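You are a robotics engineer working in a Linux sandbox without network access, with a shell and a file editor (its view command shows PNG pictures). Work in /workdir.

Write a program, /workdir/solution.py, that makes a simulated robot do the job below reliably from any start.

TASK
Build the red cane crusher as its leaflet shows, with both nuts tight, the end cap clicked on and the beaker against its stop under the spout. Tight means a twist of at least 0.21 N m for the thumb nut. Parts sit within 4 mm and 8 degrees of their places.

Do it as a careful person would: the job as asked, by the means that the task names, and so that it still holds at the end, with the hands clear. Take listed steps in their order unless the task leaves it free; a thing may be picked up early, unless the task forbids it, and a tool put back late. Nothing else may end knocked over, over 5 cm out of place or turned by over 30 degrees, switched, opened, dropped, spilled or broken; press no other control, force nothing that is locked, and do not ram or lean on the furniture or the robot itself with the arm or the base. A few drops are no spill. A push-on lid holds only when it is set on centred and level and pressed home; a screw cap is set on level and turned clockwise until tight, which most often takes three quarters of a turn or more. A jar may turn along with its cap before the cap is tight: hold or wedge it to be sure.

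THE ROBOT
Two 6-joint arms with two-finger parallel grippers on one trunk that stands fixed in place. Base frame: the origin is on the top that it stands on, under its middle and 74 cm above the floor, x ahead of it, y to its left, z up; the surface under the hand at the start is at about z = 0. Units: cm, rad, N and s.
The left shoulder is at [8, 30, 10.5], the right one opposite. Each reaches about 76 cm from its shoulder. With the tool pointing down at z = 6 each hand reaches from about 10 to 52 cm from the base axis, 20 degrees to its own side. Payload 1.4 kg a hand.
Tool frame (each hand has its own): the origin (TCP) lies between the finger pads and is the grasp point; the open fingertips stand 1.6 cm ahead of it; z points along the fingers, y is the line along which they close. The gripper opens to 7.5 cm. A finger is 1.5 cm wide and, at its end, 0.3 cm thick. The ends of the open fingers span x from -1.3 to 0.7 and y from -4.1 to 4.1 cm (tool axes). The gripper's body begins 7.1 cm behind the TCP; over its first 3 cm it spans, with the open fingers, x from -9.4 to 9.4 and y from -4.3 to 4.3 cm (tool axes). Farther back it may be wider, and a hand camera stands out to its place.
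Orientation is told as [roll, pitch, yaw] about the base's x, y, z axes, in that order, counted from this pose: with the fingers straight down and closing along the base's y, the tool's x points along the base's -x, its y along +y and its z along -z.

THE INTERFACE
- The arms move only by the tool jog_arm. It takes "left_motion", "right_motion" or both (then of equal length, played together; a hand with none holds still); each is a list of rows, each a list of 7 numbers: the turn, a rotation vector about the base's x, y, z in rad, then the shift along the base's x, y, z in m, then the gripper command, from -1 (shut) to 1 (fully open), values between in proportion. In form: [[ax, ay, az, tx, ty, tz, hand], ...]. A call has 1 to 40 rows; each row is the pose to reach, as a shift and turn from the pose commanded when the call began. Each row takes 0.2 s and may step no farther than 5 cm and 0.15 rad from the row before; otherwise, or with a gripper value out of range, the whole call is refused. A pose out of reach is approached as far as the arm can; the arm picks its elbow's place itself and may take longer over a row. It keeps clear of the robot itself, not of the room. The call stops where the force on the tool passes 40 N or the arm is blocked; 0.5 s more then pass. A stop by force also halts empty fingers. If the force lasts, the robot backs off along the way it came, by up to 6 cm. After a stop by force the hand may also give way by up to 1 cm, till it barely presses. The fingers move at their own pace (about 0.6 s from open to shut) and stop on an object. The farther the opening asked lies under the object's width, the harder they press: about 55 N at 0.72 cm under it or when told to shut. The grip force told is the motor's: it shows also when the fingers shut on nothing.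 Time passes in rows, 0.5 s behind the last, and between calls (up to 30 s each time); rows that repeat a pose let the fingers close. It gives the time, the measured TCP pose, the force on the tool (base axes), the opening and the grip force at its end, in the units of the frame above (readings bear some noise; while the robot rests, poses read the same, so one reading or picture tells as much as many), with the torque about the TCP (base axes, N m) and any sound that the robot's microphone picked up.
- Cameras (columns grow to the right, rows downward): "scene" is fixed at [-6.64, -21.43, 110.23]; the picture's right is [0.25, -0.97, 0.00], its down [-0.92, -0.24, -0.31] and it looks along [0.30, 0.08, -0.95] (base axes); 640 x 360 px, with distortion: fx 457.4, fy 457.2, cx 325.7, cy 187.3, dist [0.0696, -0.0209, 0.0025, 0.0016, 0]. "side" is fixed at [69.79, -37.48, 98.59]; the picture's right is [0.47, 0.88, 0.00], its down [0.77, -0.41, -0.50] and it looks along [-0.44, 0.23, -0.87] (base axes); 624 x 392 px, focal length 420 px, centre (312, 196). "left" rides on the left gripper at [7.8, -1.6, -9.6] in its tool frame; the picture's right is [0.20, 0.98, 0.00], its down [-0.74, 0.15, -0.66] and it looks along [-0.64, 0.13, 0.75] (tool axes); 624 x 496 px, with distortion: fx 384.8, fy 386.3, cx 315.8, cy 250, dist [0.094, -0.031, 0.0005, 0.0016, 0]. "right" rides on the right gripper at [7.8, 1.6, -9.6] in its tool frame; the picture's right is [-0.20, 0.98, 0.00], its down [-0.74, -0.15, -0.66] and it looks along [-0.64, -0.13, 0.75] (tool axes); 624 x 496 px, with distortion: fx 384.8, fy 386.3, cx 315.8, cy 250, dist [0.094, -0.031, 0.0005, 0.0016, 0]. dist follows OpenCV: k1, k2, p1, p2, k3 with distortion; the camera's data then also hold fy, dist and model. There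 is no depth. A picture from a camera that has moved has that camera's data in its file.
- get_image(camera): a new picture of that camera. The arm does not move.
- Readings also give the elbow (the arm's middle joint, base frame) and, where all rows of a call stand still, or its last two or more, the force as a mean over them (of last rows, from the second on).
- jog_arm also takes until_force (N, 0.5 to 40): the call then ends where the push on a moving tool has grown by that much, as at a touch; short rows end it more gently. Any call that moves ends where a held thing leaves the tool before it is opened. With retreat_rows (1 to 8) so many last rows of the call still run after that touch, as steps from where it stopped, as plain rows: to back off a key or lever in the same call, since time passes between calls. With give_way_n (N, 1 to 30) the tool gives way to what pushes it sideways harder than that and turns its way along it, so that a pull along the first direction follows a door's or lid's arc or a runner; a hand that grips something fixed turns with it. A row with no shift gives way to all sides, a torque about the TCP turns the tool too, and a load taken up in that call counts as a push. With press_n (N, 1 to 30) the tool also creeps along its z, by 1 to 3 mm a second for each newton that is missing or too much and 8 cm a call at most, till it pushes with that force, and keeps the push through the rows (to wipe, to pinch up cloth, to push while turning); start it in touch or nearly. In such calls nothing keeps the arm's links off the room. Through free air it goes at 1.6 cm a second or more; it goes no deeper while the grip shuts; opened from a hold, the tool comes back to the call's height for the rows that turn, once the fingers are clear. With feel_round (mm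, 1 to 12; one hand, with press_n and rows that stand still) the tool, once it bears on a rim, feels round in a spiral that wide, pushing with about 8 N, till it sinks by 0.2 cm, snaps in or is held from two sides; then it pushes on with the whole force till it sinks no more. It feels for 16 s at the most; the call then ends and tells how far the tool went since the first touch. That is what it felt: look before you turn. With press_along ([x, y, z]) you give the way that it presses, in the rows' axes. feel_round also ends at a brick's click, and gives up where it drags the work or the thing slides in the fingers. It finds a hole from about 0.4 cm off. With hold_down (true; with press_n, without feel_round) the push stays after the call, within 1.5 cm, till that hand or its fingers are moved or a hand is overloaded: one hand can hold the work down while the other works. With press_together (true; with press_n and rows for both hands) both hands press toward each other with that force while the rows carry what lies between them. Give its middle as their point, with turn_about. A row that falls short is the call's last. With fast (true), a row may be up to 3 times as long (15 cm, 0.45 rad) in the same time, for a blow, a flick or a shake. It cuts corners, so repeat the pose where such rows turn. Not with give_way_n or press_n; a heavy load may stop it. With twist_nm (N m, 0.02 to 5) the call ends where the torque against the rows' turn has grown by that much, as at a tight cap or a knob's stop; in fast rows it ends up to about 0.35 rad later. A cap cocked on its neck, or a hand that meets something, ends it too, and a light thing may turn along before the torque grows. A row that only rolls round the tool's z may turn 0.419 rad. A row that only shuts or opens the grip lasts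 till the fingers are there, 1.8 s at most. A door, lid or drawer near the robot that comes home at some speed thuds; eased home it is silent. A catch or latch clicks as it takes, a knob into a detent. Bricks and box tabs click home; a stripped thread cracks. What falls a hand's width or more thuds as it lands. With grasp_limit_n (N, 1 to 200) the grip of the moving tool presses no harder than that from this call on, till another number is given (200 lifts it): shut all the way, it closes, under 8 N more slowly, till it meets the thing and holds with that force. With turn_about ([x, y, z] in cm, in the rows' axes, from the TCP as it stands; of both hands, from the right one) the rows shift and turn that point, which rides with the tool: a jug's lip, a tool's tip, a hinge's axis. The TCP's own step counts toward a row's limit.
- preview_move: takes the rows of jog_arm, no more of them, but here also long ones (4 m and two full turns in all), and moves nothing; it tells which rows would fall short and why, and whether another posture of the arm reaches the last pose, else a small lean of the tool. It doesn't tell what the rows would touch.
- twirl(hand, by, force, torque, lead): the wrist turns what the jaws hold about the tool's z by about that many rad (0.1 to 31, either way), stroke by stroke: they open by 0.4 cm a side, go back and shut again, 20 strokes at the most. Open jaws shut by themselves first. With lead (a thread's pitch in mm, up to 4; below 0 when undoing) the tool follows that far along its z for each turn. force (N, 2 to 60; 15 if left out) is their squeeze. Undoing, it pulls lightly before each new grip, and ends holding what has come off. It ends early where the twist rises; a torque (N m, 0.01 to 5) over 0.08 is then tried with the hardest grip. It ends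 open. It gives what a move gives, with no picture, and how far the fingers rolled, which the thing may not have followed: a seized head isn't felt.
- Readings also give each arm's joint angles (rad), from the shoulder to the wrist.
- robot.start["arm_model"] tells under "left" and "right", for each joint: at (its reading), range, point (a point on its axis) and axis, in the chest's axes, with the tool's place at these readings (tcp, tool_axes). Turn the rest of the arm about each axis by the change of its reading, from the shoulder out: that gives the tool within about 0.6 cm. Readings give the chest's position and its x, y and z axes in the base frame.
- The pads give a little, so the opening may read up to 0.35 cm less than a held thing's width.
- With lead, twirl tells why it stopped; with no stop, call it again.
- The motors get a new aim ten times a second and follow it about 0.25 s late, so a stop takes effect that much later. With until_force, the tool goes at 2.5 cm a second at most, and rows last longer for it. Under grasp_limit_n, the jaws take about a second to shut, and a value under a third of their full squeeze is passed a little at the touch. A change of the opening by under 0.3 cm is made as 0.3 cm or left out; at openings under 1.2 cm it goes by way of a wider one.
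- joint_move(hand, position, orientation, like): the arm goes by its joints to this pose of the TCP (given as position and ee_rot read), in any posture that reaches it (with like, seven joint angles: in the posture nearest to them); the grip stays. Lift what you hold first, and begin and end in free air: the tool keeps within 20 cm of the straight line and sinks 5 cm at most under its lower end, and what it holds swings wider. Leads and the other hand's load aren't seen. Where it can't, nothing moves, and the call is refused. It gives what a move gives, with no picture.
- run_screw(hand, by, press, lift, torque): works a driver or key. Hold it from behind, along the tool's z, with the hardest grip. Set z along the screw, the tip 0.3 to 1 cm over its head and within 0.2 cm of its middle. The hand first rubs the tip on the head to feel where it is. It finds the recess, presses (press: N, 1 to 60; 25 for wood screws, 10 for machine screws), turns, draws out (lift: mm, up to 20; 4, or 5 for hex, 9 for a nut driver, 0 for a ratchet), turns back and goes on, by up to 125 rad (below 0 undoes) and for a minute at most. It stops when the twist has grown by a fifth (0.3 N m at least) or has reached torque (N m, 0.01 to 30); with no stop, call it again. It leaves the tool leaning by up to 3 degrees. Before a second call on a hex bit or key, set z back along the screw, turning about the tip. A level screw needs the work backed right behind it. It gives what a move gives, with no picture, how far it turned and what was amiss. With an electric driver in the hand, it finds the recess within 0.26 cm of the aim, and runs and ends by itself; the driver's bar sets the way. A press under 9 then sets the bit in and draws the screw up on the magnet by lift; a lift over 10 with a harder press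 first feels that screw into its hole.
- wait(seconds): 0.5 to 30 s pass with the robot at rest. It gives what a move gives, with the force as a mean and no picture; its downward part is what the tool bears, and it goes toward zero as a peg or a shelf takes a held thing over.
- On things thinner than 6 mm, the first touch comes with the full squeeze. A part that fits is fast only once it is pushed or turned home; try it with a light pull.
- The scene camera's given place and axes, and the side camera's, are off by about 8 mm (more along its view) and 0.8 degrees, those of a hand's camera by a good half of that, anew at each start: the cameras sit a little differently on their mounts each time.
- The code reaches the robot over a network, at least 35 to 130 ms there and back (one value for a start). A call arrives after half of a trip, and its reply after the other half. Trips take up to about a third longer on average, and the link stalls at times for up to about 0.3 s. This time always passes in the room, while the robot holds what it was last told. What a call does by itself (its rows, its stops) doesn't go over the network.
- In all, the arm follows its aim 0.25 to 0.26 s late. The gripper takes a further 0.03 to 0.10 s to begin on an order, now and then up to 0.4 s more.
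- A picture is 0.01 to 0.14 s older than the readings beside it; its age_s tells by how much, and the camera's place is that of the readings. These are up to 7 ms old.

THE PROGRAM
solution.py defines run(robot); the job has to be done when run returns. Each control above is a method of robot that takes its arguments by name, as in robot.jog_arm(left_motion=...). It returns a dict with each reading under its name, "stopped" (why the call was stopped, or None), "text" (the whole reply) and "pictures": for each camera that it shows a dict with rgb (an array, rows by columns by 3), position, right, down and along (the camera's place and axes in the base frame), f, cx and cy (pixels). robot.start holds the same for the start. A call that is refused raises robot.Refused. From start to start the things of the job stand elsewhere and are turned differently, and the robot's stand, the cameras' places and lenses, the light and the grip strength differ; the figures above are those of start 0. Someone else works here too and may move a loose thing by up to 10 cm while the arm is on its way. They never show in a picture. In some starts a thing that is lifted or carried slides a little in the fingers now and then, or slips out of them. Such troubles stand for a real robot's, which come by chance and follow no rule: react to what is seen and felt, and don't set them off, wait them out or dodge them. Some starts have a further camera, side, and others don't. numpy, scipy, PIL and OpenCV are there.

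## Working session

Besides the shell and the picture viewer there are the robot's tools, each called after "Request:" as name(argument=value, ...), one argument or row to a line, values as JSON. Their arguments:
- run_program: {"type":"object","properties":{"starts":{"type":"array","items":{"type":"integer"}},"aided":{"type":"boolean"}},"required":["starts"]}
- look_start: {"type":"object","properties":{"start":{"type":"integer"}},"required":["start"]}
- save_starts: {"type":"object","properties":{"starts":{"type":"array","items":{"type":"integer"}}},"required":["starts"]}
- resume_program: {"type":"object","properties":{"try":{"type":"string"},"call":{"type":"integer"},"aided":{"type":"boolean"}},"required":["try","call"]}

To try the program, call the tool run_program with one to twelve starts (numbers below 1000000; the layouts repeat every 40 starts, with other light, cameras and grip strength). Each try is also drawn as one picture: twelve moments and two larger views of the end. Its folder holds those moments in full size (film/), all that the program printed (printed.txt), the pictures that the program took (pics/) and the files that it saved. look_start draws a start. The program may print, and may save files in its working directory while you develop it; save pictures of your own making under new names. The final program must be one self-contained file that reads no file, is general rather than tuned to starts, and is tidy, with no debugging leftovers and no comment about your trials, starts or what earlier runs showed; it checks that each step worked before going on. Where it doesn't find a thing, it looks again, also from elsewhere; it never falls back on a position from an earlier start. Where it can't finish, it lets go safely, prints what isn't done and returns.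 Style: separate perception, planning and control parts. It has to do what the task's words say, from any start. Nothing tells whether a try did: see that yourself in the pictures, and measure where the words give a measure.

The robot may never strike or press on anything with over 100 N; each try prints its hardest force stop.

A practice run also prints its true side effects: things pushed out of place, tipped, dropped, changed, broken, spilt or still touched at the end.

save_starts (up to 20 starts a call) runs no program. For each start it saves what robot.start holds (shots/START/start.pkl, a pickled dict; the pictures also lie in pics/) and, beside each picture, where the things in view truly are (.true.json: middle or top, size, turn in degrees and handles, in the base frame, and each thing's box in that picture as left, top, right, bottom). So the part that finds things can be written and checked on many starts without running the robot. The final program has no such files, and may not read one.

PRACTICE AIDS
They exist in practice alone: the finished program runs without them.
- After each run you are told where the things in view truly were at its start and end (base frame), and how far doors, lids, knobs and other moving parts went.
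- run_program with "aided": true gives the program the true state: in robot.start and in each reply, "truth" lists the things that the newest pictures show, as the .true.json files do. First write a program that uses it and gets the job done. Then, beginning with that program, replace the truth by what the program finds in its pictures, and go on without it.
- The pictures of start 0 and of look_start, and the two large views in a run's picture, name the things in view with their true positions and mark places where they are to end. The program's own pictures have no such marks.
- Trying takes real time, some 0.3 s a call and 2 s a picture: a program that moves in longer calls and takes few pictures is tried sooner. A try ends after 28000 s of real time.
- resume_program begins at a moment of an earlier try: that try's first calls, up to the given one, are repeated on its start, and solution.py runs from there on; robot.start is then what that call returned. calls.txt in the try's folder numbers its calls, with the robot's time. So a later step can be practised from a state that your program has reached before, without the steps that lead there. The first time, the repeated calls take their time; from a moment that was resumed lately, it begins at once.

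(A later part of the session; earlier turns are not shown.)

```bash
cd /workdir && cat src/h_path.py src/i_drive.py tmp/s1.py dev/devrun.py dev/lib.py
```

```text
# ======================================================================================================================
# Planning
# ======================================================================================================================

class Space:
    """What one arm, with the balls that ride on its tool, has to keep clear of."""

    def __init__(self, arm, riding, solids, other_arm, terrain=None, floor=0.0):
        self.arm, self.riding, self.other_arm, self.terrain, self.floor = arm, riding, other_arm, terrain, floor
        solids = list(solids) + TRUNK
        self.at, self.half = np.array([s.at for s in solids]), np.array([s.half for s in solids])
        self.round = np.array([s.round for s in solids])
        self.is_trunk = np.arange(len(solids)) >= len(solids) - len(TRUNK)
        cells = np.unique(np.floor(riding[:, :3] / 7 + 0.5), axis=0, return_inverse=True)[1].ravel()
        ends = len(riding) + np.cumsum([0] + [len(LINK_BALLS[link]) for link in (3, 2, 1)])
        self.groups = [np.flatnonzero(cells == k) for k in range(cells.max() + 1)]
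        self.groups += [np.arange(a, b) for a, b in zip(ends, ends[1:])]

    def _distances(self, points, which):
        p = np.abs((points - self.at[which, None, :3, 3]) @ self.at[which, :3, :3])
        is_round = self.round[which, None]
        d = np.stack([np.where(is_round, np.hypot(p[..., 0], p[..., 1]), p[..., 0]),
                      np.where(is_round, -99, p[..., 1]), p[..., 2]], -1) - self.half[which, None]
        return norm(np.maximum(d, 0)) + np.minimum(d.max(-1), 0)

    def clearance(self, q, enough=4.0, slope=0.0):
        """The least gap in each posture, told up to `enough`. The robot's own parts count as larger than they are.
        With a slope, gaps count the less the farther from the fingertips they lie."""
        q = np.atleast_2d(q)
        gap = np.full(len(q), -1.0)
        valid = self.arm.room(q) > 0
        if valid.any():
            gap[valid] = np.concatenate([self._gaps(part, enough, slope)
                                         for part in np.array_split(q[valid], valid.sum() // 300 + 1)])
        return gap

    def _gaps(self, q, enough, slope):
        points, radii = self.arm.balls(q, self.riding)
        far = np.r_[norm(self.riding[:, :3]), np.full(len(radii) - len(self.riding), 30.0)]
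        radii = radii + slope * np.maximum(far - 2.5, 0)
        wrist, upper = self.groups[-3], self.groups[-1]
        hand = np.arange(wrist[-1] + 1)
        gap = np.minimum(enough, (points[:, hand, 2] - radii[hand]).min(1) - self.floor)
        for group in self.groups:
            middles = points[:, group].mean(1)
            reach = (norm(points[0, group] - middles[0]) + radii[group]).max()
            pad = 1.2 * (self.is_trunk & self.round)
            near = self._distances(middles, slice(None)) - pad[:, None] < reach + gap
            which, posture = np.nonzero(near & ~(self.is_trunk & (group is upper))[:, None])
            found = self._distances(points[posture[:, None], group], which) - radii[group]
            np.minimum.at(gap, posture, found.min(1) - pad[which])
        if self.terrain is not None:
            gap = np.minimum(gap, (self.terrain.distance(points) - radii).min(1))
        large = np.flatnonzero(radii > 0.6)
        for mine, (others, sizes) in ((large[large <= wrist[-1]], (points[:, upper], radii[upper])),
                                      (large, self.other_arm)):
            apart = (dot(points[:, mine], points[:, mine])[..., None] + dot(others, others)[..., None, :]
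                     - 2 * points[:, mine] @ np.swapaxes(others, -1, -2))
            gap = np.minimum(gap, (np.sqrt(np.maximum(apart, 0)) - radii[mine, None] - sizes).min((1, 2)) - 1.0)
        ahead = dot(points[:, wrist].mean(1) - self.arm.foot()[:3, 3], heading(-self.arm.side * q[:, 0]))
        return np.where(ahead > 11.5, gap, -1.0)

    def line_is_free(self, a, b, margin):
        sweep = np.abs(b - a) @ [50, 45, 40, 24, 17, 13]
        share = np.linspace(0, 1, int(sweep / 2.5) + 2)[:, None]
        return all(self.clearance(a + (b - a) * part, margin + 0.1).min() >= margin
                   for part in (share[len(share) // 8::4], share) if len(part))

    def path(self, start, goal, rng):
        """Postures from start to goal between which the joints may go straight."""
        ends = self.clearance(np.array([start, goal])).min()
        for margin in (2.2, 1.3, 0.6):
            least = min(margin, ends - 0.1)
            if least < margin and margin > 1.5 and ends > 1.4:
                continue
            if self.line_is_free(start, goal, least):
                return [start, goal]
            way = self._grow(start, goal, least, rng)
            if way:
                return self._shorten(way, least, rng)
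        raise Trouble(f"no free way for the {self.arm.hand} arm")

    def _grow(self, start, goal, margin, rng):
        weights = np.array([2.0, 2.0, 1.7, 1.0, 0.7, 0.4])
        trees = [([start], [-1]), ([goal], [-1])]
        for _ in range(12):
            samples = start + (goal - start) * rng.uniform(-0.1, 1.1, (40, 1)) + rng.normal(0, 0.3, (40, 6))
            samples[:, 1:4] -= rng.uniform(0, 1, (40, 1)) * [0.3, 0.45, 0.0]
            for sample in samples[self.clearance(samples) > margin + 0.5][:14]:
                joined = []
                for nodes, parents in trees:
                    for k in np.argsort(norm((np.array(nodes) - sample) * weights))[:2]:
                        if self.line_is_free(nodes[k], sample, margin):
                            nodes.append(sample)
                            parents.append(k)
                            joined.append(len(nodes) - 1)
                            break
                if len(joined) == 2:
                    halves = [[], []]
                    for half, (nodes, parents), k in zip(halves, trees, joined):
                        while k >= 0:
                            half.append(nodes[k])
                            k = parents[k]
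                    return halves[0][::-1] + halves[1][1:]
        return None

    def _shorten(self, way, margin, rng):
        k = 1
        while k < len(way) - 1:
            if self.line_is_free(way[k - 1], way[k + 1], margin):
                del way[k]
                continue
            middle = (way[k - 1] + way[k + 1]) / 2
            for share in (0.6, 0.3):
                tried = way[k] + share * (middle - way[k])
                if all(self.line_is_free(tried, way[k + d], margin) for d in (-1, 1)):
                    way[k] = tried
                    break
            k += 1
        return way



def travel_between(a, b):
    return norm((a - b) * [2.0, 2.0, 1.7, 1.0, 0.7, 0.5])


def plan_views(space, lens, points, count, distances, rng, screens=(), earlier=(), start=None, tries=60):
    """Postures from which the arm's camera sees the points well, each from another side than the views before it,
    in the order in which to take them. `earlier` are pictures that were taken already."""
    arm, many = space.arm, 60 * tries
    turns = rng.uniform([-np.pi, -1.5, -0.5], [np.pi, 0.8, 0.5], (many, 3))
    axes = rot_about(Z, turns[:, 0]) @ rot_about(Y, turns[:, 1]) @ rot_about(X, turns[:, 2]) @ TOOL_DOWN
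    rays = unit(rng.uniform([-0.2, -0.36, 1], [0.2, -0.1, 1], (many, 3))) @ arm.mount()[:3, :3].T
    sights = rays * rng.uniform(*distances, (many, 1)) + arm.mount()[:3, 3]
    q = arm.joints_for(pose(points[rng.integers(len(points), size=many)] - (axes @ sights[..., None])[..., 0], axes))
    q = q[arm.room(q) > 0.07][:6 * tries]
    q = q[space.clearance(q) > 2.5][:tries]

    def sighting(picture):
        rays = picture.eye() - points
        seen = picture.shows(points, 25, 0.4)
        seen[seen] = unhidden(points[seen], picture.eye(), screens)
        steep = np.clip(unit(rays)[:, 2] / 0.6, 0.15, 1)
        return seen * steep * np.minimum(1, 1.3 * distances[0] / norm(rays)) ** 1.5, unit(rays)

    def imagined(posture):
        balls = tuple(np.concatenate(both) for both in zip(arm.balls(posture, space.riding), space.other_arm))
        return Picture(lens, arm.hand, posture, Frame(arm.tool(posture) @ arm.mount(), None), balls)

    if not len(q):
        return []
    quality, rays = (np.array(column) for column in zip(*[sighting(imagined(posture)) for posture in q]))
    known, chosen = np.zeros_like(quality), []
    taken = [sighting(picture) for picture in earlier]
    for _ in range(count):
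        for good, ray in taken:
            known += good * (0.7 + 3 * np.exp((dot(rays, ray) - 1) / 0.08))
        merit = (quality / (1 + known) ** 1.5).mean(1)
        if start is not None:
            merit = merit / (1 + 0.12 * travel_between(q, chosen[-1] if chosen else start))
        if merit.max() <= 0:
            break
        chosen.append(q[merit.argmax()])
        taken = [(quality[merit.argmax()], rays[merit.argmax()])]
    return chosen


def in_short_order(start, postures):
    ordered, left = [start], list(postures)
    while left:
        ordered.append(left.pop(int(np.argmin(travel_between(np.array(left), ordered[-1])))))
    return ordered[1:]


# ======================================================================================================================
# Control: moving the arms
# ======================================================================================================================

class Driver:
    """Moves the arms, keeps their readings and takes their pictures. Postures are true joints unless called read."""
    SHAKE = np.array([1, 1, -1.1, 1.3, 1.2, 1.2]) * 0.7 * DEG

    def __init__(self, robot):
        self.robot, self.readings = robot, dict(robot.start)
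        self.lenses = {hand: robot.start["pictures"][hand] for hand in HANDS}
        self.arms, self.drawn = ({hand: Arm(hand) for hand in HANDS} for _ in range(2))
        self.aim = {hand: self.read(hand) for hand in HANDS}
        self.asked = dict.fromkeys(HANDS, FULL_OPENING)
        self.load = dict.fromkeys(HANDS, 0.0)

    def read(self, hand):
        axes = Rotation.from_euler("xyz", self.readings[f"{hand}_ee_rot"]).as_matrix() @ TOOL_DOWN
        return self.drawn[hand].joints_for(pose(self.readings[f"{hand}_position"], axes))

    def joints(self, hand):
        return self.arms[hand].true_joints(self.read(hand), self.load[hand])

    def aimed(self, hand):
        return self.arms[hand].true_joints(self.aim[hand], self.load[hand])

    def tool(self, hand):
        return self.arms[hand].tool(self.joints(hand))

    def opening(self, hand):
        return self.readings[f"{hand}_opening"]

    def balls(self, hand):
        return self.arms[hand].balls(self.joints(hand), hand_balls(hand, self.opening(hand)))

    def picture(self, hand):
        shot = self.robot.get_image(camera=hand)["pictures"][hand]
        wrist = Frame(self.tool(hand), doubt(0.2 * DEG, 0.08))
        balls = tuple(np.concatenate(both) for both in zip(*[self.balls(h) for h in HANDS]))
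        return Picture(shot, hand, self.read(hand), Frame(self.arms[hand].mount(), None, wrist), balls)

    def play(self, hand, postures, openings=None, **options):
        """Aims at one posture after the other, 0.2 s each. Returns why the arm stopped early, or None."""
        aims = self.arms[hand].read_joints(np.array(postures), self.load[hand])
        openings = np.broadcast_to(self.asked[hand] if openings is None else openings, len(aims))
        steps = step_between(*(self.drawn[hand].tool(q) for q in (np.r_[[self.aim[hand]], aims[:-1]], aims)))
        counts = np.ceil(np.maximum(norm(steps[:, :3]) / 0.135, norm(steps[:, 3:]) / 4.5) + 1e-9).astype(int)
        aims = np.concatenate([np.linspace(a, b, count + 1)[1:]
                               for a, b, count in zip([self.aim[hand], *aims], aims, counts)])
        openings = np.repeat(np.clip(openings, 0, FULL_OPENING), counts)
        for first in range(0, len(aims), 40):
            part = slice(first, first + 40)
            rows = step_between(self.drawn[hand].tool(self.aim[hand]), self.drawn[hand].tool(aims[part]))
            rows = np.c_[rows[:, :3], rows[:, 3:] / 100, 2 * openings[part] / FULL_OPENING - 1]
            reply = self.robot.jog_arm(**{f"{hand}_motion": rows.tolist()}, **options)
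            self.readings = {**self.readings, **reply}
            self.aim[hand], self.asked[hand] = aims[part][-1], openings[part][-1]
            stopped = reply["stopped"] or next((key for key in reply if "as far as" in key or "short" in key), None)
            if stopped:
                self.aim[hand] = self.read(hand)
                return stopped
        return None

    def follow(self, hand, way, speed=20.0, **options):
        """Goes along postures in free air at about `speed` cm a second, slowing down at each of them."""
        postures = []
        for a, b in zip(way, way[1:]):
            sweep = np.abs(b - a) @ [35, 30, 28, 20, 15, 10]
            count = int(np.ceil(0.62 * sweep / (0.2 * speed))) + 1
            share = np.linspace(0, 1, count + 1)[1:, None]
            postures += list(a + (b - a) * (0.4 * share + 0.6 * share ** 2 * (3 - 2 * share)))
        stopped = self.play(hand, postures + [way[-1]], **options)
        if stopped:
            raise Trouble(f"the {hand} arm stopped on its way ({stopped})")
        if np.abs(self.aim[hand] - self.read(hand)).max() > 1.1 * DEG:
            self.aim[hand] = self.read(hand)

    def line(self, hand, goal, start=None, step=0.5):
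        """The postures that take the tool straight to a pose."""
        arm = self.arms[hand]
        start = arm.tool(self.aimed(hand)) if start is None else start
        whole = step_between(start, goal)
        count = int(max(norm(whole[3:]), 12 * norm(whole[:3])) / step) + 1
        q = arm.joints_for(nudged(start, whole * np.linspace(0, 1, count + 1)[1:, None]))
        if arm.room(q).min() < -0.01:
            raise Trouble(f"the {hand} arm cannot reach along its line")
        return q


PARK=np.array([-1.1,-0.3,1.25,1.4,1.57,0])
def run(robot):
    robot=Spy(robot);d=Driver(robot);rng=np.random.default_rng(1);t0=time.time()
    for h in HANDS:
        t=d.tool(h);az=-SIDE[h]*d.joints(h)[0]
        d.play(h,d.line(h,nudged(t,np.r_[-0.45*heading(az+np.pi/2),-2,0,13]),step=2))
    def space(h): return Space(d.arms[h],hand_balls(h,7.5),[block((43,90),(-100,100),(0,27.5))],d.balls(OTHER[h]),floor=19)
    def go(h,q): d.follow(h,space(h).path(d.joints(h),q,rng))
    cells=np.c_[lattice(np.arange(5,58,4.),np.arange(-64,80,4.))];cells=np.c_[cells,np.full(len(cells),2.)]
    cells=cells[np.min([norm(cells[:,:2]-c) for c in((0,0),(6,30),(6,-30))],0)>6]
    P=[]
    go('left',PARK)
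    for h,n,lo,hi in(('right',14,-70,30),('left',17,-20,90)):
        c=cells[(cells[:,1]>lo)&(cells[:,1]<hi)]
        V=plan_views(space(h),d.lenses[h],c,n,(26,48),rng,earlier=P,tries=500)
        for q in in_short_order(d.joints(h),V):
            try: go(h,q)
            except Trouble as e: print(e);continue
            P.append(d.picture(h))
        if h=='right': go(h,PARK)
    print(len(P),'pictures %.0f s real, %.0f cpu'%(time.time()-t0,time.process_time()))
import sys,pickle,time,os,importlib.util,traceback
def load():
    spec=importlib.util.spec_from_file_location('crusher',BUILD);m=importlib.util.module_from_spec(spec);sys.modules['crusher']=m;spec.loader.exec_module(m);return m
class Spy:
    """counts calls, keeps the metadata of pictures"""
    def __init__(s,r): s.r=r;s.start=r.start;s.Refused=r.Refused;s.n=0;s.last=r.start;s.meta=[];s.f=open('calls.log','w')
    def __getattr__(s,k):
        f=getattr(s.r,k)
        def call(**a):
            r=f(**a);s.n+=1
            if k=='get_image':
                c=a['camera'];s.meta.append(dict(n=s.n,cam=c,lens={x:y for x,y in r['pictures'][c].items() if x!='rgb'},last={x:y for x,y in s.last.items() if x not in('pictures','truth','text','arm_model')},truth=r.get('truth')))
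                pickle.dump(s.meta,open('meta.pkl','wb'))
            else:
                s.last=r
                odd=[(x,r[x]) for x in r if not x.startswith(('left_','right_','time_s','text','pictures','truth','chest')) and r[x] and 'joints allow' not in x]
                if odd: print(s.n,k,odd,file=s.f,flush=True)
            return r
        return call
import sys,pickle,glob,time,os
os.environ['OMP_NUM_THREADS']='1'
sys.path.insert(0,'/workdir');sys.path.insert(0,'/workdir/tmp')
from mont import mont
from truth import truth
exec(compile(''.join(open(f).read() for f in sorted(glob.glob('/workdir/src/*.py'))),'/workdir/tmp/all.py','exec'))
open('/workdir/tmp/all.py','w').write(''.join(open(f).read() for f in sorted(glob.glob('/workdir/src/*.py'))))
cv2.setNumThreads(1)
np.set_printoptions(precision=2,suppress=True,linewidth=170)
NOM={h:Arm(h) for h in HANDS}
def rpy(e): return Rotation.from_euler('xyz',e).as_matrix()@TOOL_DOWN
def old(run):
    out=[]
    for f in sorted(glob.glob(f'/workdir/runs/{run}/p*.pkl')):
        d=pickle.load(open(f,'rb'))
        if d['cam'] in HANDS and d['tag']!='grip':
            L=d['last'];d['q']={h:NOM[h].joints_for(pose(L[h+'_position'],rpy(L[h+'_ee_rot']))) for h in HANDS};d['shot']=d['r']['pictures'][d['cam']];out.append(d)
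    return out
def oldpic(d,M,cov=doubt(.12*DEG,.05)):
    h=d['cam'];B=[M[k].balls(M[k].true_joints(d['q'][k]),hand_balls(k,d['last'][k+'_opening'])) for k in HANDS]
    return Picture(d['shot'],h,d['q'][h],Frame(M[h].camera(d['q'][h])[0],cov),tuple(np.concatenate(b) for b in zip(*B)))
def models(): return {h:Arm(h) for h in HANDS}
def showm(M):
    for h in HANDS: v=M[h].values;print('  ',h,'off',v[:6]/DEG,'sag',v[6:12]/DEG,'mount',v[12:15]/DEG,v[15:18],'foot',v[18:21]/DEG,v[21:])
def loadK(s):
    D=old(f'005_start{s}')+(old(f'008_start{s}') if s!=22 else [])
    a,b,cams,sup,*_=pickle.load(open(f'/workdir/tmp/K{s}.pkl','rb'));M=models();M['left'].values=a;M['right'].values=b
    P=[oldpic(d,M) for d in D]
    for p,c,n in zip(P,cams,sup):
        if n>60: p.frame.at=c;p.frame.cov=doubt(.05*DEG,.03)
        p.n=n
    return P,M
def tri(obs):
    A=0;b=0
    for p,px in obs:
        r=unit(p.frame.at[:3,:3]@np.r_[p.slopes([px])[0],1]);m=np.eye(3)-np.outer(r,r);A=A+m;b=b+m@p.eye()
    x=np.linalg.solve(A,b);return x,max(norm(p.project(x)[0]-px) for p,px in obs)
def draw(o,size=300,pad=1.15,mark=True,r=12):
    pts,px,n,w=o.lay();c=(px.min(0)+px.max(0))/2;half=max(12,(px.max(0)-px.min(0)).max()/2*pad);k=size/2/half
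    M=np.array([[-k,0,size/2+k*c[0]],[0,-k,size/2+k*c[1]]]);im=cv2.warpAffine((255*(o.picture.rgb[:,:,::-1]/255.)**0.8).astype(np.uint8),M,(size,size),flags=cv2.INTER_CUBIC)
    if mark:
        for p in px@M[:,:2].T+M[:,2]: cv2.circle(im,tuple(np.round(p*16).astype(int)),r,(255,255,0),-1,cv2.LINE_AA,4)
    return im
```

```bash
cd /workdir && printf 'runs/\nshots/\nbuild/\npics/\nstart0/\n*.png\n*.pkl\n' > .gitignore && git add -A >/dev/null && git -c user.name=a -c user.email=a@b commit -qm "geometry, sight, calibration, paths" && ls pics | head; ls start0/pics; cat mont.py; cat tmp/truth.py; df -h /workdir | tail -1; nproc; free -g
```

```text
000_left.json
000_left.png
000_right.json
000_right.png
000_scene.json
000_scene.png
000_side.json
000_side.png
import sys,cv2,glob,numpy as np,pickle
def mont(ims,cols=3,out='/workdir/tmp/a.png',scale=1):
    h=max(i.shape[0] for i in ims);w=max(i.shape[1] for i in ims)
    ims=[cv2.copyMakeBorder(i,0,h-i.shape[0],0,w-i.shape[1],cv2.BORDER_CONSTANT) for i in ims]
    while len(ims)%cols: ims.append(np.zeros_like(ims[0]))
    m=np.vstack([np.hstack(ims[i:i+cols]) for i in range(0,len(ims),cols)])
    if scale!=1: m=cv2.resize(m,None,fx=scale,fy=scale,interpolation=cv2.INTER_CUBIC if scale>1 else cv2.INTER_AREA)
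    cv2.imwrite(out,m)
if __name__=='__main__':
    run=glob.glob(f'/workdir/runs/{sys.argv[1]}*')[0]; cols=int(sys.argv[2]); sc=float(sys.argv[3])
    ims=[]
    for n in sys.argv[4:]:
        d=pickle.load(open(f'{run}/p{int(n):03d}.pkl','rb'))
        im=d['r']['pictures'][d['cam']]['rgb'][:,:,::-1]
        if d['cam'] in('left','right'): im=im[::-1,::-1]
        im=np.ascontiguousarray(im); cv2.putText(im,n,(5,25),0,0.8,(0,255,255),2); ims.append(im)
    mont(ims,cols,scale=sc)
import json,glob,os
def truth(s):
    things={}
    for c in ['scene','side','left','right']:
        p=f'/workdir/shots/{s}/pics/000_{c}.true.json'
        if os.path.exists(p):
            for t in json.load(open(p))['things']:
                things[(t['name'],tuple(t['centre']))]=t
    return list(things.values())
if __name__=='__main__':
    for s in range(40):
        T=truth(s)
        b=[t for t in T if t['name']=='crusher base'][0]
        print(s,'base',b['centre'][:2],b['yaw'],len(T),'|',[(t['name'],t['centre'],t['yaw'],t['tilt']) for t in T if t['tilt']>5 or (t['foot_top_z'][0]<0.9 and t['name']!='crusher base')])
    names={}
    for s in range(40):
        for t in truth(s): names.setdefault((t['name'],tuple(t['size'])),0); names[(t['name'],tuple(t['size']))]+=1
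    print(names)
/dev/vda        252G  2.2G   79G   3% /
2
               total        used        free      shared  buff/cache   available
Mem:               3           0           3           0           0           3
Swap:              0           0           0bash: git: command not found
```

View /workdir/start0/pics/000_scene.png

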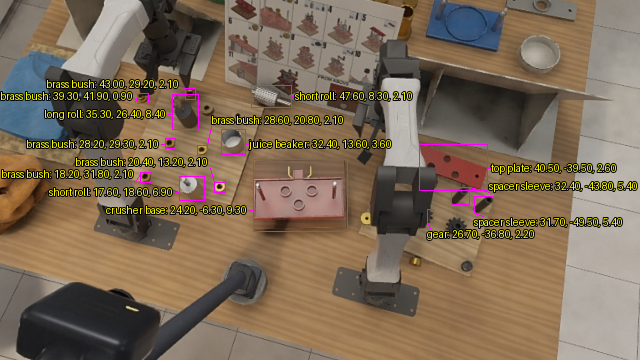

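View /workdir/start0/pics/000_side.png

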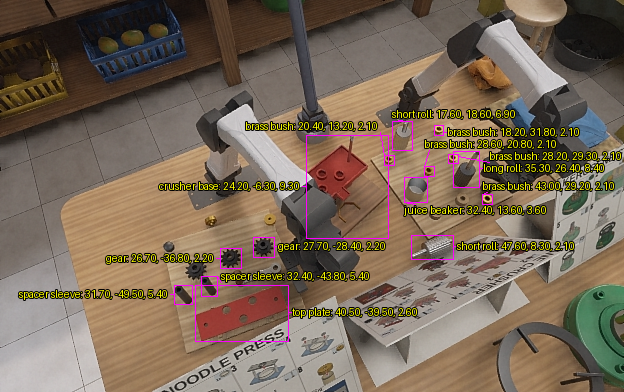

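```bash
cd /workdir && rm -f .gitignore && ./mk.sh tmp/s1.py && mkdir -p bak
```

```text
(no output)
```

Request:
run_program(
  starts=[0,1,2],
  aided=true,
)

```text
start 0: the program ran to its end; ended at 136 s after 68 calls; force stops 0; side effects: none; picture: runs/011_start0/film.png
truly, at the start (base frame, cm): crusher base middle [24.2, -6.3, 9.3], turned 106.0 degrees; juice beaker middle [32.4, 13.6, 3.6], turned 36.0 degrees; brass bush middle [18.2, 31.8, 2.1], turned -159.0 degrees; brass bush middle [20.4, 13.2, 2.1], turned 0.0 degrees; brass bush middle [28.6, 20.8, 2.1], turned 161.0 degrees; brass bush middle [43.0, 29.2, 2.1], turned 139.0 degrees; brass bush middle [39.3, 41.9, 0.9], turned -7.0 degrees; brass bush middle [28.2, 29.3, 2.1], turned 69.0 degrees; long roll middle [35.3, 26.4, 8.4], turned 79.0 degrees; short roll middle [17.6, 18.6, 6.9], turned 91.0 degrees; short roll middle [47.6, 8.3, 2.1], turned -5.0 degrees; spacer sleeve middle [32.4, -43.8, 5.4], turned -97.0 degrees; spacer sleeve middle [31.7, -49.5, 5.4], turned -97.0 degrees; top plate middle [40.5, -39.5, 2.6], turned -97.0 degrees; gear middle [27.7, -28.4, 2.2], turned -97.0 degrees; gear middle [26.7, -36.8, 2.2], turned -97.0 degrees
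truly, at the end (base frame, cm): crusher base middle [24.2, -6.3, 9.3], turned 106.0 degrees; juice beaker middle [32.4, 13.6, 3.6], turned 36.0 degrees; brass bush middle [18.2, 31.8, 2.1], turned -159.0 degrees; brass bush middle [20.4, 13.2, 2.1], turned 0.0 degrees; brass bush middle [28.6, 20.8, 2.1], turned 161.0 degrees; brass bush middle [43.0, 29.2, 2.1], turned 139.0 degrees; brass bush middle [39.3, 41.9, 0.9], turned -7.0 degrees; brass bush middle [28.2, 29.3, 2.1], turned 69.0 degrees; long roll middle [35.3, 26.4, 8.4], turned 79.0 degrees; short roll middle [17.6, 18.6, 6.9], turned 91.0 degrees; short roll middle [47.6, 8.3, 2.1], turned -5.0 degrees; spacer sleeve middle [32.4, -43.8, 5.4], turned -97.0 degrees; spacer sleeve middle [31.7, -49.5, 5.4], turned -97.0 degrees; top plate middle [40.5, -39.5, 2.6], turned -97.0 degrees; gear middle [27.7, -28.4, 2.2], turned -97.0 degrees; gear middle [26.7, -36.8, 2.2], turned -97.0 degrees
31 pictures 115 s real, 3 cpu

start 1: the program ran to its end; ended at 140 s after 68 calls; force stops 0; side effects: none; picture: runs/011_start1/film.png
truly, at the start (base frame, cm): crusher base middle [24.8, -6.5, 9.3], turned 25.0 degrees; juice beaker middle [25.8, 16.0, 3.6], turned -90.0 degrees; brass bush middle [31.7, 36.9, 2.1], turned 14.0 degrees; brass bush middle [20.6, 27.5, 2.1], turned -24.0 degrees; brass bush middle [20.2, 14.1, 2.1], turned 16.0 degrees; brass bush middle [42.5, 16.6, 2.1], turned -96.0 degrees; brass bush middle [33.9, 22.4, 2.1], turned -56.0 degrees; brass bush middle [15.3, 18.0, 0.9], turned 40.0 degrees; long roll middle [42.4, 30.9, 8.4], turned -63.0 degrees; short roll middle [41.9, 37.4, 6.9], turned -4.0 degrees; short roll middle [36.5, 14.6, 6.9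], turned 171.0 degrees; spacer sleeve middle [33.5, -42.7, 5.4], turned -90.0 degrees; spacer sleeve middle [33.5, -48.5, 5.4], turned -90.0 degrees; top plate middle [41.0, -37.5, 2.6], turned -90.0 degrees; gear middle [27.0, -28.0, 2.2], turned -90.0 degrees; gear middle [27.0, -36.5, 2.2], turned -90.0 degrees
truly, at the end (base frame, cm): crusher base middle [24.8, -6.5, 9.3], turned 25.0 degrees; juice beaker middle [25.8, 16.0, 3.6], turned -90.0 degrees; brass bush middle [31.7, 36.9, 2.1], turned 14.0 degrees; brass bush middle [20.6, 27.5, 2.1], turned -24.0 degrees; brass bush middle [20.2, 14.1, 2.1], turned 16.0 degrees; brass bush middle [42.5, 16.6, 2.1], turned -96.0 degrees; brass bush middle [33.9, 22.4, 2.1], turned -56.0 degrees; brass bush middle [15.3, 18.0, 0.9], turned 40.0 degrees; long roll middle [42.4, 30.9, 8.4], turned -63.0 degrees; short roll middle [41.9, 37.4, 6.9], turned -4.0 degrees; short roll middle [36.5, 14.6, 6.9], turned 171.0 degrees; spacer sleeve middle [33.5, -42.7, 5.4], turned -90.0 degrees; spacer sleeve middle [33.5, -48.5, 5.4], turned -90.0 degrees; top plate middle [41.0, -37.5, 2.6], turned -90.0 degrees; gear middle [27.0, -28.0, 2.2], turned -90.0 degrees; gear middle [27.0, -36.5, 2.2], turned -90.0 degrees
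31 pictures 118 s real, 3 cpu

start 2: the program ran to its end; ended at 142 s after 70 calls; force stops 0; side effects: none; picture: runs/011_start2/film.png
truly, at the start (base frame, cm): crusher base middle [33.6, 21.2, 9.3], turned -92.0 degrees; juice beaker middle [32.6, 40.3, 3.6], turned -12.0 degrees; brass bush middle [24.8, 44.3, 2.1], turned 135.0 degrees; brass bush middle [48.8, 65.7, 1.2], turned -120.0 degrees; brass bush middle [29.8, 47.2, 2.1], turned -146.0 degrees; brass bush middle [27.8, 68.6, 0.9], turned -40.0 degrees; brass bush middle [28.0, 60.5, 2.1], turned 88.0 degrees; brass bush middle [17.1, 47.1, 2.1], turned -14.0 degrees; long roll middle [7.4, 44.9, 2.2], turned -87.0 degrees; short roll middle [40.4, 57.9, 6.9], turned 170.0 degrees; short roll middle [39.5, 40.9, 6.9], turned -10.0 degrees; spacer sleeve middle [33.0, -16.3, 5.4], turned -95.0 degrees; spacer sleeve middle [32.4, -22.0, 5.4], turned -95.0 degrees; top plate middle [41.0, -11.8, 2.6], turned -95.0 degrees; gear middle [17.2, -0.7, 2.0], turned 173.0 degrees; gear middle [26.3, -7.3, 2.2], turned -101.0 degrees
truly, at the end (base frame, cm): crusher base middle [33.6, 21.2, 9.3], turned -92.0 degrees; juice beaker middle [32.6, 40.3, 3.6], turned -12.0 degrees; brass bush middle [24.8, 44.3, 2.1], turned 135.0 degrees; brass bush middle [48.8, 65.7, 1.2], turned -120.0 degrees; brass bush middle [29.8, 47.2, 2.1], turned -146.0 degrees; brass bush middle [27.8, 68.6, 0.9], turned -40.0 degrees; brass bush middle [28.0, 60.5, 2.1], turned 88.0 degrees; brass bush middle [17.1, 47.1, 2.1], turned -14.0 degrees; long roll middle [7.4, 44.9, 2.2], turned -87.0 degrees; short roll middle [40.4, 57.9, 6.9], turned 170.0 degrees; short roll middle [39.5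, 40.9, 6.9], turned -10.0 degrees; spacer sleeve middle [33.0, -16.3, 5.4], turned -95.0 degrees; spacer sleeve middle [32.4, -22.0, 5.4], turned -95.0 degrees; top plate middle [41.0, -11.8, 2.6], turned -95.0 degrees; gear middle [17.2, -0.7, 2.0], turned 173.0 degrees; gear middle [26.3, -7.3, 2.2], turned -101.0 degrees
31 pictures 120 s real, 3 cpu
```

```bash
cd /workdir && ls runs/011_start2 runs/011_start2/pics | head -30; cat runs/011_start*/calls.log | cut -c1-200 | head; cat >> dev/lib.py <<'E'

def survey(run,M=None):
    """pictures of a dev run, as the program would have them"""
    M=M or models();P=[]
    meta=pickle.load(open(f'/workdir/runs/{run}/meta.pkl','rb'));files=sorted(glob.glob(f'/workdir/runs/{run}/pics/*.png'));files=[f for f in files if not os.path.basename(f).startswith('000')]
    assert len(files)==len(meta),(len(files),len(meta))
    for m,f in zip(meta,files):
        L=m['last'];q={h:NOM[h].joints_for(pose(L[h+'_position'],rpy(L[h+'_ee_rot']))) for h in HANDS}
        d=dict(cam=m['cam'],last=L,q=q,shot=dict(m['lens'],rgb=cv2.imread(f)[:,:,::-1].copy()))
        P.append(oldpic(d,M))
    return P,M
def sheet(P,cols=6,scale=.42,out='/workdir/tmp/a.png'):
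    ims=[]
    for k,p in enumerate(P):
        im=np.ascontiguousarray((p if isinstance(p,np.ndarray) else p.rgb)[::-1,::-1,::-1]);cv2.putText(im,str(k),(5,45),0,1.6,(0,255,255),3);ims.append(im)
    mont(ims,cols,out,scale)
E
python3 -c "
exec(open('dev/lib.py').read())
P,M=survey('011_start2');sheet(P)"
```

```text
runs/011_start2:
calls.log
calls.txt
film
film.png
meta.pkl
pics
printed.txt
solution.py

runs/011_start2/pics:
000_left.json
000_left.png
000_right.json
000_right.png
000_scene.json
000_scene.png
000_side.json
000_side.png
006_right.json
006_right.png
009_right.json
009_right.png
011_right.json
011_right.png
014_right.json
014_right.png
018_right.json
018_right.png
021_right.json
```

View /workdir/tmp/a.png

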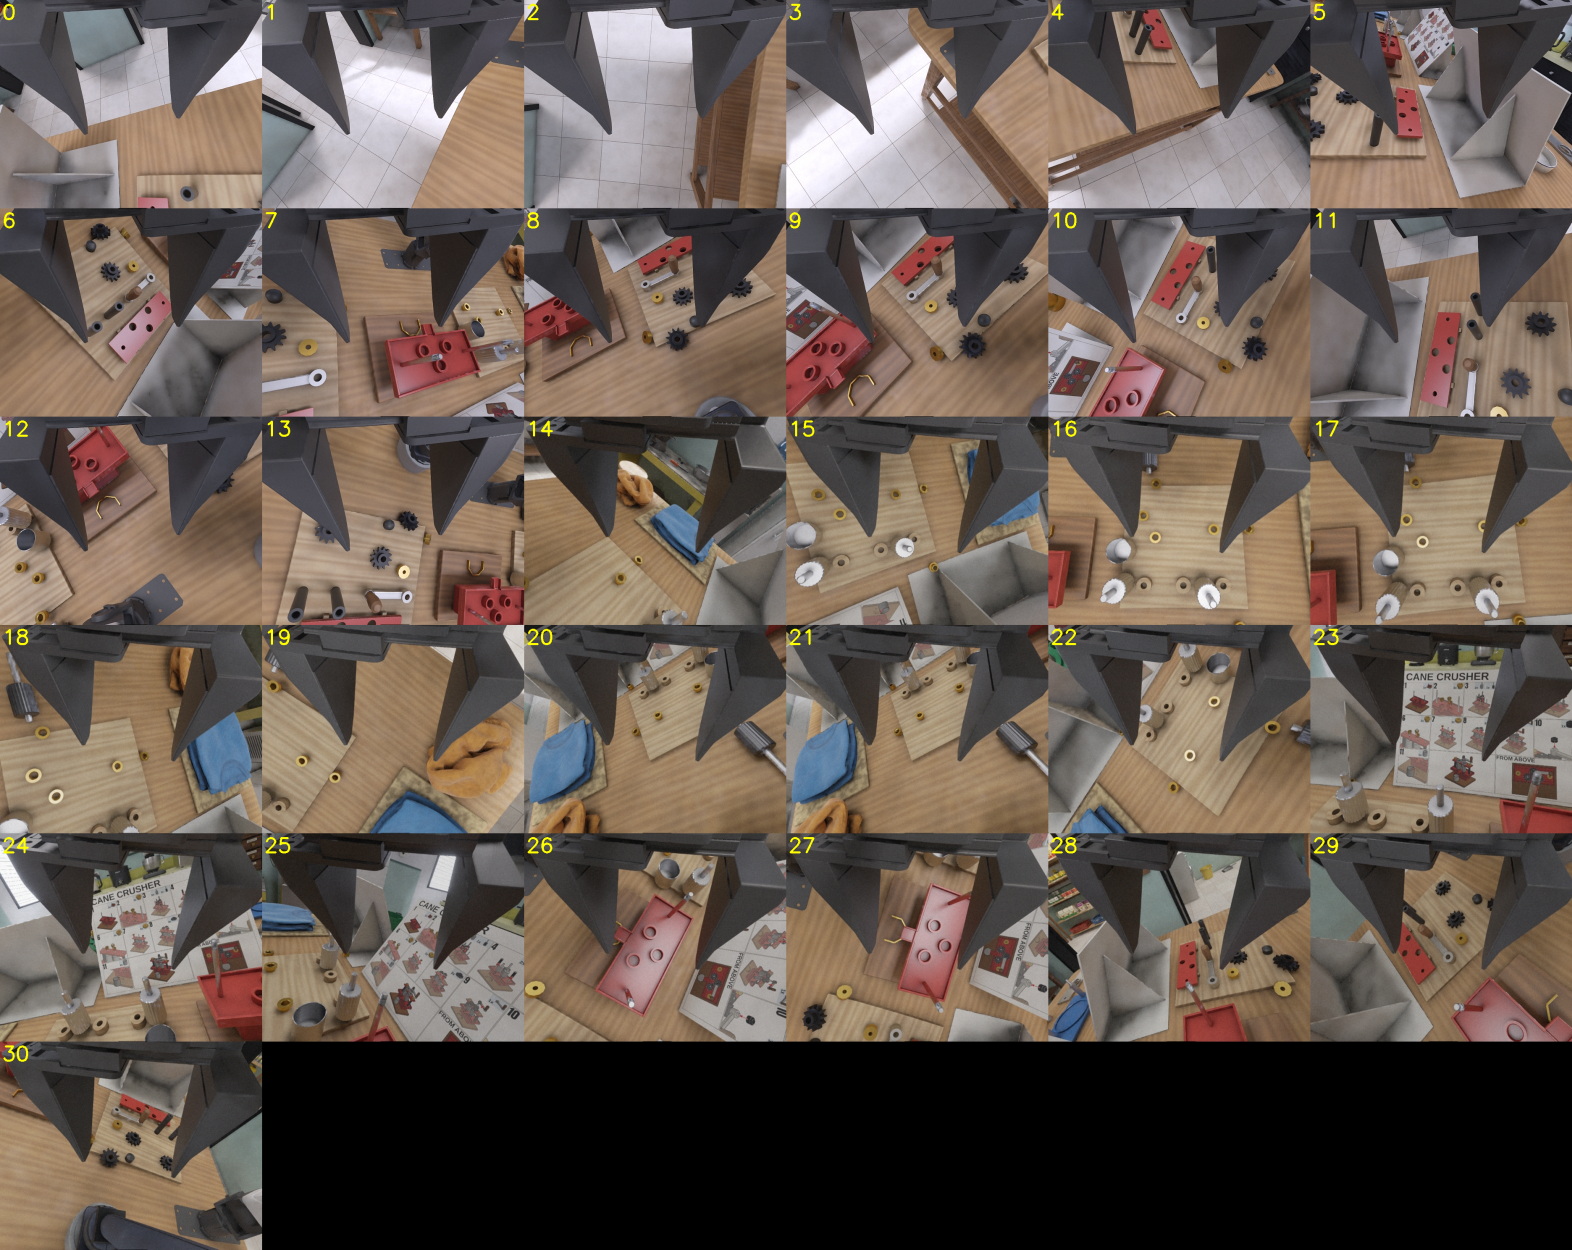

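```bash
cd /workdir && cat dev/dims2.py | head -50; grep -n "def " -A9 tmp/d1.py | cut -c1-330 | head -50; grep -n "def " -A9 tmp/d2.py | cut -c1-330 | head -50
```

```text
exec(open('/workdir/dev/lib.py').read())
from scipy.spatial import cKDTree
def fitdims(build,P,fixed,insts,its=10,r0=4,sd0=.3):
    names=[k for k in P if k not in fixed];P=dict(P);P0=dict(P)
    frames=list(dict.fromkeys([f for f,_,_ in insts]+[p.frame for _,ps,_ in insts for p in ps]));pri={f:f.at for f in frames};n=len(names);sl={f:np.arange(6)+n+6*k for k,f in enumerate(frames)}
    for it in range(its):
        reach=max(1.6,r0*0.8**it);S=build(P);Sd=[build({**P,k:P[k]+1e-4}) for k in names];J=[];W=[];M=[];O=[]
        for f,ps,scr in insts:
            for p in ps:
                o=Outline(p,S,f,scr)
                if len(o.rows)<6: continue
                O.append(o);eye=carry(inverse(f.world()),p.eye());rows=S.edges(eye)
                idx=cKDTree(rows[:,:6]).query(o.rows[:,:6])[1]
                pts,nr,w,m=o.misses(reach);j=np.zeros((len(w),n+6*len(frames)))
                for fr,pl in o.pulls(pts,nr):
                    j[:,sl[fr]]=pl
                    if fr is f: rate=pl[:,3:]@f.at[:3,:3]
                for k,s in enumerate(Sd):
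                    r2=s.edges(eye);r2=r2[idx] if len(r2)==len(rows) else r2[cKDTree(r2[:,:6]).query(o.rows[:,:6])[1]]
                    j[:,k]=dot(rate,np.clip((r2[:,:3]-o.rows[:,:3])/1e-4,-15,15))
                J.append(j);W.append(w);M.append(m)
        J,W,M=map(np.concatenate,(J,W,M));K=sparse.block_diag([np.eye(n)/sd0**2]*(n>0)+[np.linalg.inv(f.cov) for f in frames]).toarray()
        b=K@np.concatenate([[P0[k]-P[k] for k in names]]+[step_between(f.at,pri[f]) for f in frames]);st=np.zeros(len(b))
        for wd in(.6,.4,.3):
            t=W/(1+((M-J@st)/(wd*reach))**2)**1.5;H=K+J.T@(J*t[:,None]);st=np.linalg.solve(H,b+J.T@(t*M))
        for k,nm in enumerate(names): P[nm]+=st[k]
        for f in frames: f.at=nudged(f.at,st[sl[f]])
    sd=np.sqrt(np.diag(np.linalg.inv(H)))
    print(' '.join(f'{k}={P[k]:.3f}({sd[i]*1000:.0f})' for i,k in enumerate(names)),'| med px %.2f'%np.median(np.abs(M[W>0.3])),'agree %.2f'%agreement(O)[0])
    for f,_,_ in insts: print('   at',f.at[:3,3],'yaw %.1f'%(yaw_of(f.at)/DEG),'z',f.at[:3,2]/DEG)
    return P,O
def place(shape,frame,pics,yaws=(0,),span=1.0,screens=(),zs=(0,)):
    best=(-9,None);sh=lattice(np.arange(-span,span+.01,.07),np.arange(-span,span+.01,.07),zs);at=frame.at
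    for y in yaws:
        frame.at=pose(at[:3,3],rot_about(Z,y)@at[:3,:3]);tot=0;wt=0
        for p in pics:
            o=Outline(p,shape,frame,screens);c=carry(frame.at,shape.middle);d=p.project(c+sh)[0]-p.project(c)[0];R=int(np.abs(d).max()/1.5)+1
            s,w=o.scores(R,1.5);tot=tot+sample(cv2.GaussianBlur(s,(0,0),0.8),(d/1.5+R).reshape(len(zs),-1,2)).ravel();wt+=w
        if tot.max()/wt>best[0]: best=(tot.max()/wt,shifted(frame.at,sh[tot.argmax()]))
    frame.at=best[1];return best[0]
def base(p):
    c=p['cy'];w=p['wall'];tx=p['tx'];y0=c-p['ty'];y1=c+p['ty'];f=p['floor'];r=p['rim'];sx=p['spx']
    S=[block((-11.5,11.5),(-9,9),(0,p['bz'])),block((-p['px'],p['px']),(c-p['py'],c+p['py']),(p['bz'],p['t0'])),block((-tx,tx),(y0,y1),(p['t0'],f)),
       block((-tx,tx),(y1-w,y1),(f,r)),block((-tx,-tx+w),(y0,y1-w),(f,r)),block((tx-w,tx),(y0,y1-w),(f,r)),block((sx-w,tx-w),(y0,y0+w),(f,r)),block((-tx+w,-sx+w),(y0,y0+w),(f,r)),
       block((-sx,sx),(p['spy'],y0),(p['sp0'],p['sp1'])),block((-sx,-sx+p['spw']),(p['spy'],y0),(p['sp1'],p['sp2'])),block((sx-p['spw'],sx),(p['spy'],y0),(p['sp1'],p['sp2']))]
    S+=[tube(p['sr'],f,p['top'],at=(x,c)) for x in(-p['stx'],p['stx'])]+[tube(p['kr'],f,p['kz'],bore=p['kb'],at=a) for a in((p['kx'],c-p['kf']),(-p['kx'],c-p['kf']),(0,c+p['kk']))]
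    return Shape(S,pitch=.3)
3:def pics(k): return P[72+4*k:72+4*k+4]
4-ims=[]
5:def go(name,build,p,fixed,inst,yaws=(0,),span=0.8,**k):
6-    I=[]
7-    for kk,x in inst:
8-        f=Frame(G@(pose(x) if len(x)==3 else x),doubt([0.2*DEG,0.2*DEG,0.1],[.5,.5,.02]));ps=sum([pics(a) for a in np.atleast_1d(kk)],[])
9-        for q in ps: q.frame.cov=doubt(.15*DEG,.07)
10-        print(name,'%.2f'%place(build(p),f,ps,yaws,span),end=' ');I.append((f,ps,()))
11-    p,O=fitdims(build,p,fixed,I,**k)
12-    for o in O[:4]: ims.append(draw(o,230))
13-go('nut',lambda p:Shape([tube(p['rc'],0,p['hc'],bore=p['b']),tube(p['r'],p['hc'],p['h'],bore=p['b'])]),dict(rc=.85,hc=.45,r=1.47,h=1.4,b=.42),[],[(0,(28,-40,1.2)),(1,(22,-38,1.2))],r0=6)
14-go('cap',lambda p:Shape([tube(p['r'],0,p['h'])]),dict(r=1.17,h=1.35),[],[(2,(18.5,-42,1.2))],r0=6)
5:def go(name,build,p,fixed,inst,yaws=(0,),span=0.8,n=4,**k):
6-    I=[]
7-    for s,kk,x in inst:
8-        f=Frame(G[s]@(pose(x) if len(x)==3 else x),doubt([0.2*DEG,0.2*DEG,0.1],[.5,.5,.02]));ps=sum([{0:P0,7:P7}[s][72+4*a:76+4*a] for a in np.atleast_1d(kk)],[])
9-        for q in ps: q.frame.cov=doubt(.15*DEG,.07)
10-        print(name,'%.2f'%place(build(p),f,ps,yaws,span),end=' ');I.append((f,ps,()))
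11-    p,O=fitdims(build,p,fixed,I,**k)
12-    for o in O[:n]: ims.append(draw(o,370))
13:def gear(p):
14-    c=[(p['root'],-p['w0']),(p['mid'],-p['w1']),(p['tip'],-p['w2']),(p['tip'],p['w2']),(p['mid'],p['w1']),(p['root'],p['w0'])]
15-    c=np.concatenate([carry(spin(k*30*DEG),np.c_[c,[0]*6]) for k in range(12)]);L=[]
16-    for a,b in zip(c,np.roll(c,-1,0)):
17-        out=unit(np.cross(b-a,Z));L+=[(a,b,out),(a+p['t']*Z,b+p['t']*Z,Z)]
18-    return Shape([tube(p['hub'],p['t'],p['h'],bore=p['b']),tube(p['root'],0,p['t'],bore=p['b'],smooth=True)]+[block((-2.45,-1.7),(-.15,.15),(0,p['t']),smooth=True).moved(spin(k*30*DEG)) for k in range(12)],lines=L,rings=[(0,0,0,p['b']-.03,-1)])
19-go('gear',gear,dict(root=1.78,mid=2.2,tip=2.55,w0=.28,w1=.2,w2=.06,t=1.,hub=1.15,h=2.,b=.64),['mid'],[(0,3,(26.7,-36.8,1.2))],yaws=np.arange(0,30,3)*DEG,r0=3)
20:def crank(p):
21-    L=(p['L'],0)
22-    return Shape([tube(p['r'],0,p['h'],bore=p['b']),block((1,p['L']),(-p['w'],p['w']),(p['z0'],p['z1'])),tube(p['br'],p['b0'],p['b1'],at=L),tube(p['h0'],p['b1'],p['b1']+1.2,at=L,smooth=True),tube(p['h1'],p['b1']+1.2,p['top']-1.2,at=L,smooth=True),tube(p['h2'],p['top']-1.2,p['top']-.35,at=L,smooth=True)],rings=[(*L,p['top'],p[
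23-go('crank',crank,dict(r=1.25,h=1.8,b=.64,L=9,w=.7,z0=.5,z1=1.4,br=1.,b0=.3,b1=1.6,h0=.85,h1=1.05,h2=1.,top=6.2,tr=.55,ch=.3),[],[(0,4,pose((35,-27,1.2),rot_about(Z,-97*DEG))),(7,3,pose((35,-35,1.2),rot_about(Z,-92*DEG)))],span=2,r0=6,its=14,n=8)
24-go('ring',lambda p:Shape([tube(p['r'],0,p['h'],bore=p['b'])]),dict(r=1.5,h=1.5,b=.65),[],[(7,(6,7),(39.2,12.5,1.2))],span=2,r0=4,n=3)
25-mont(ims,5)
```

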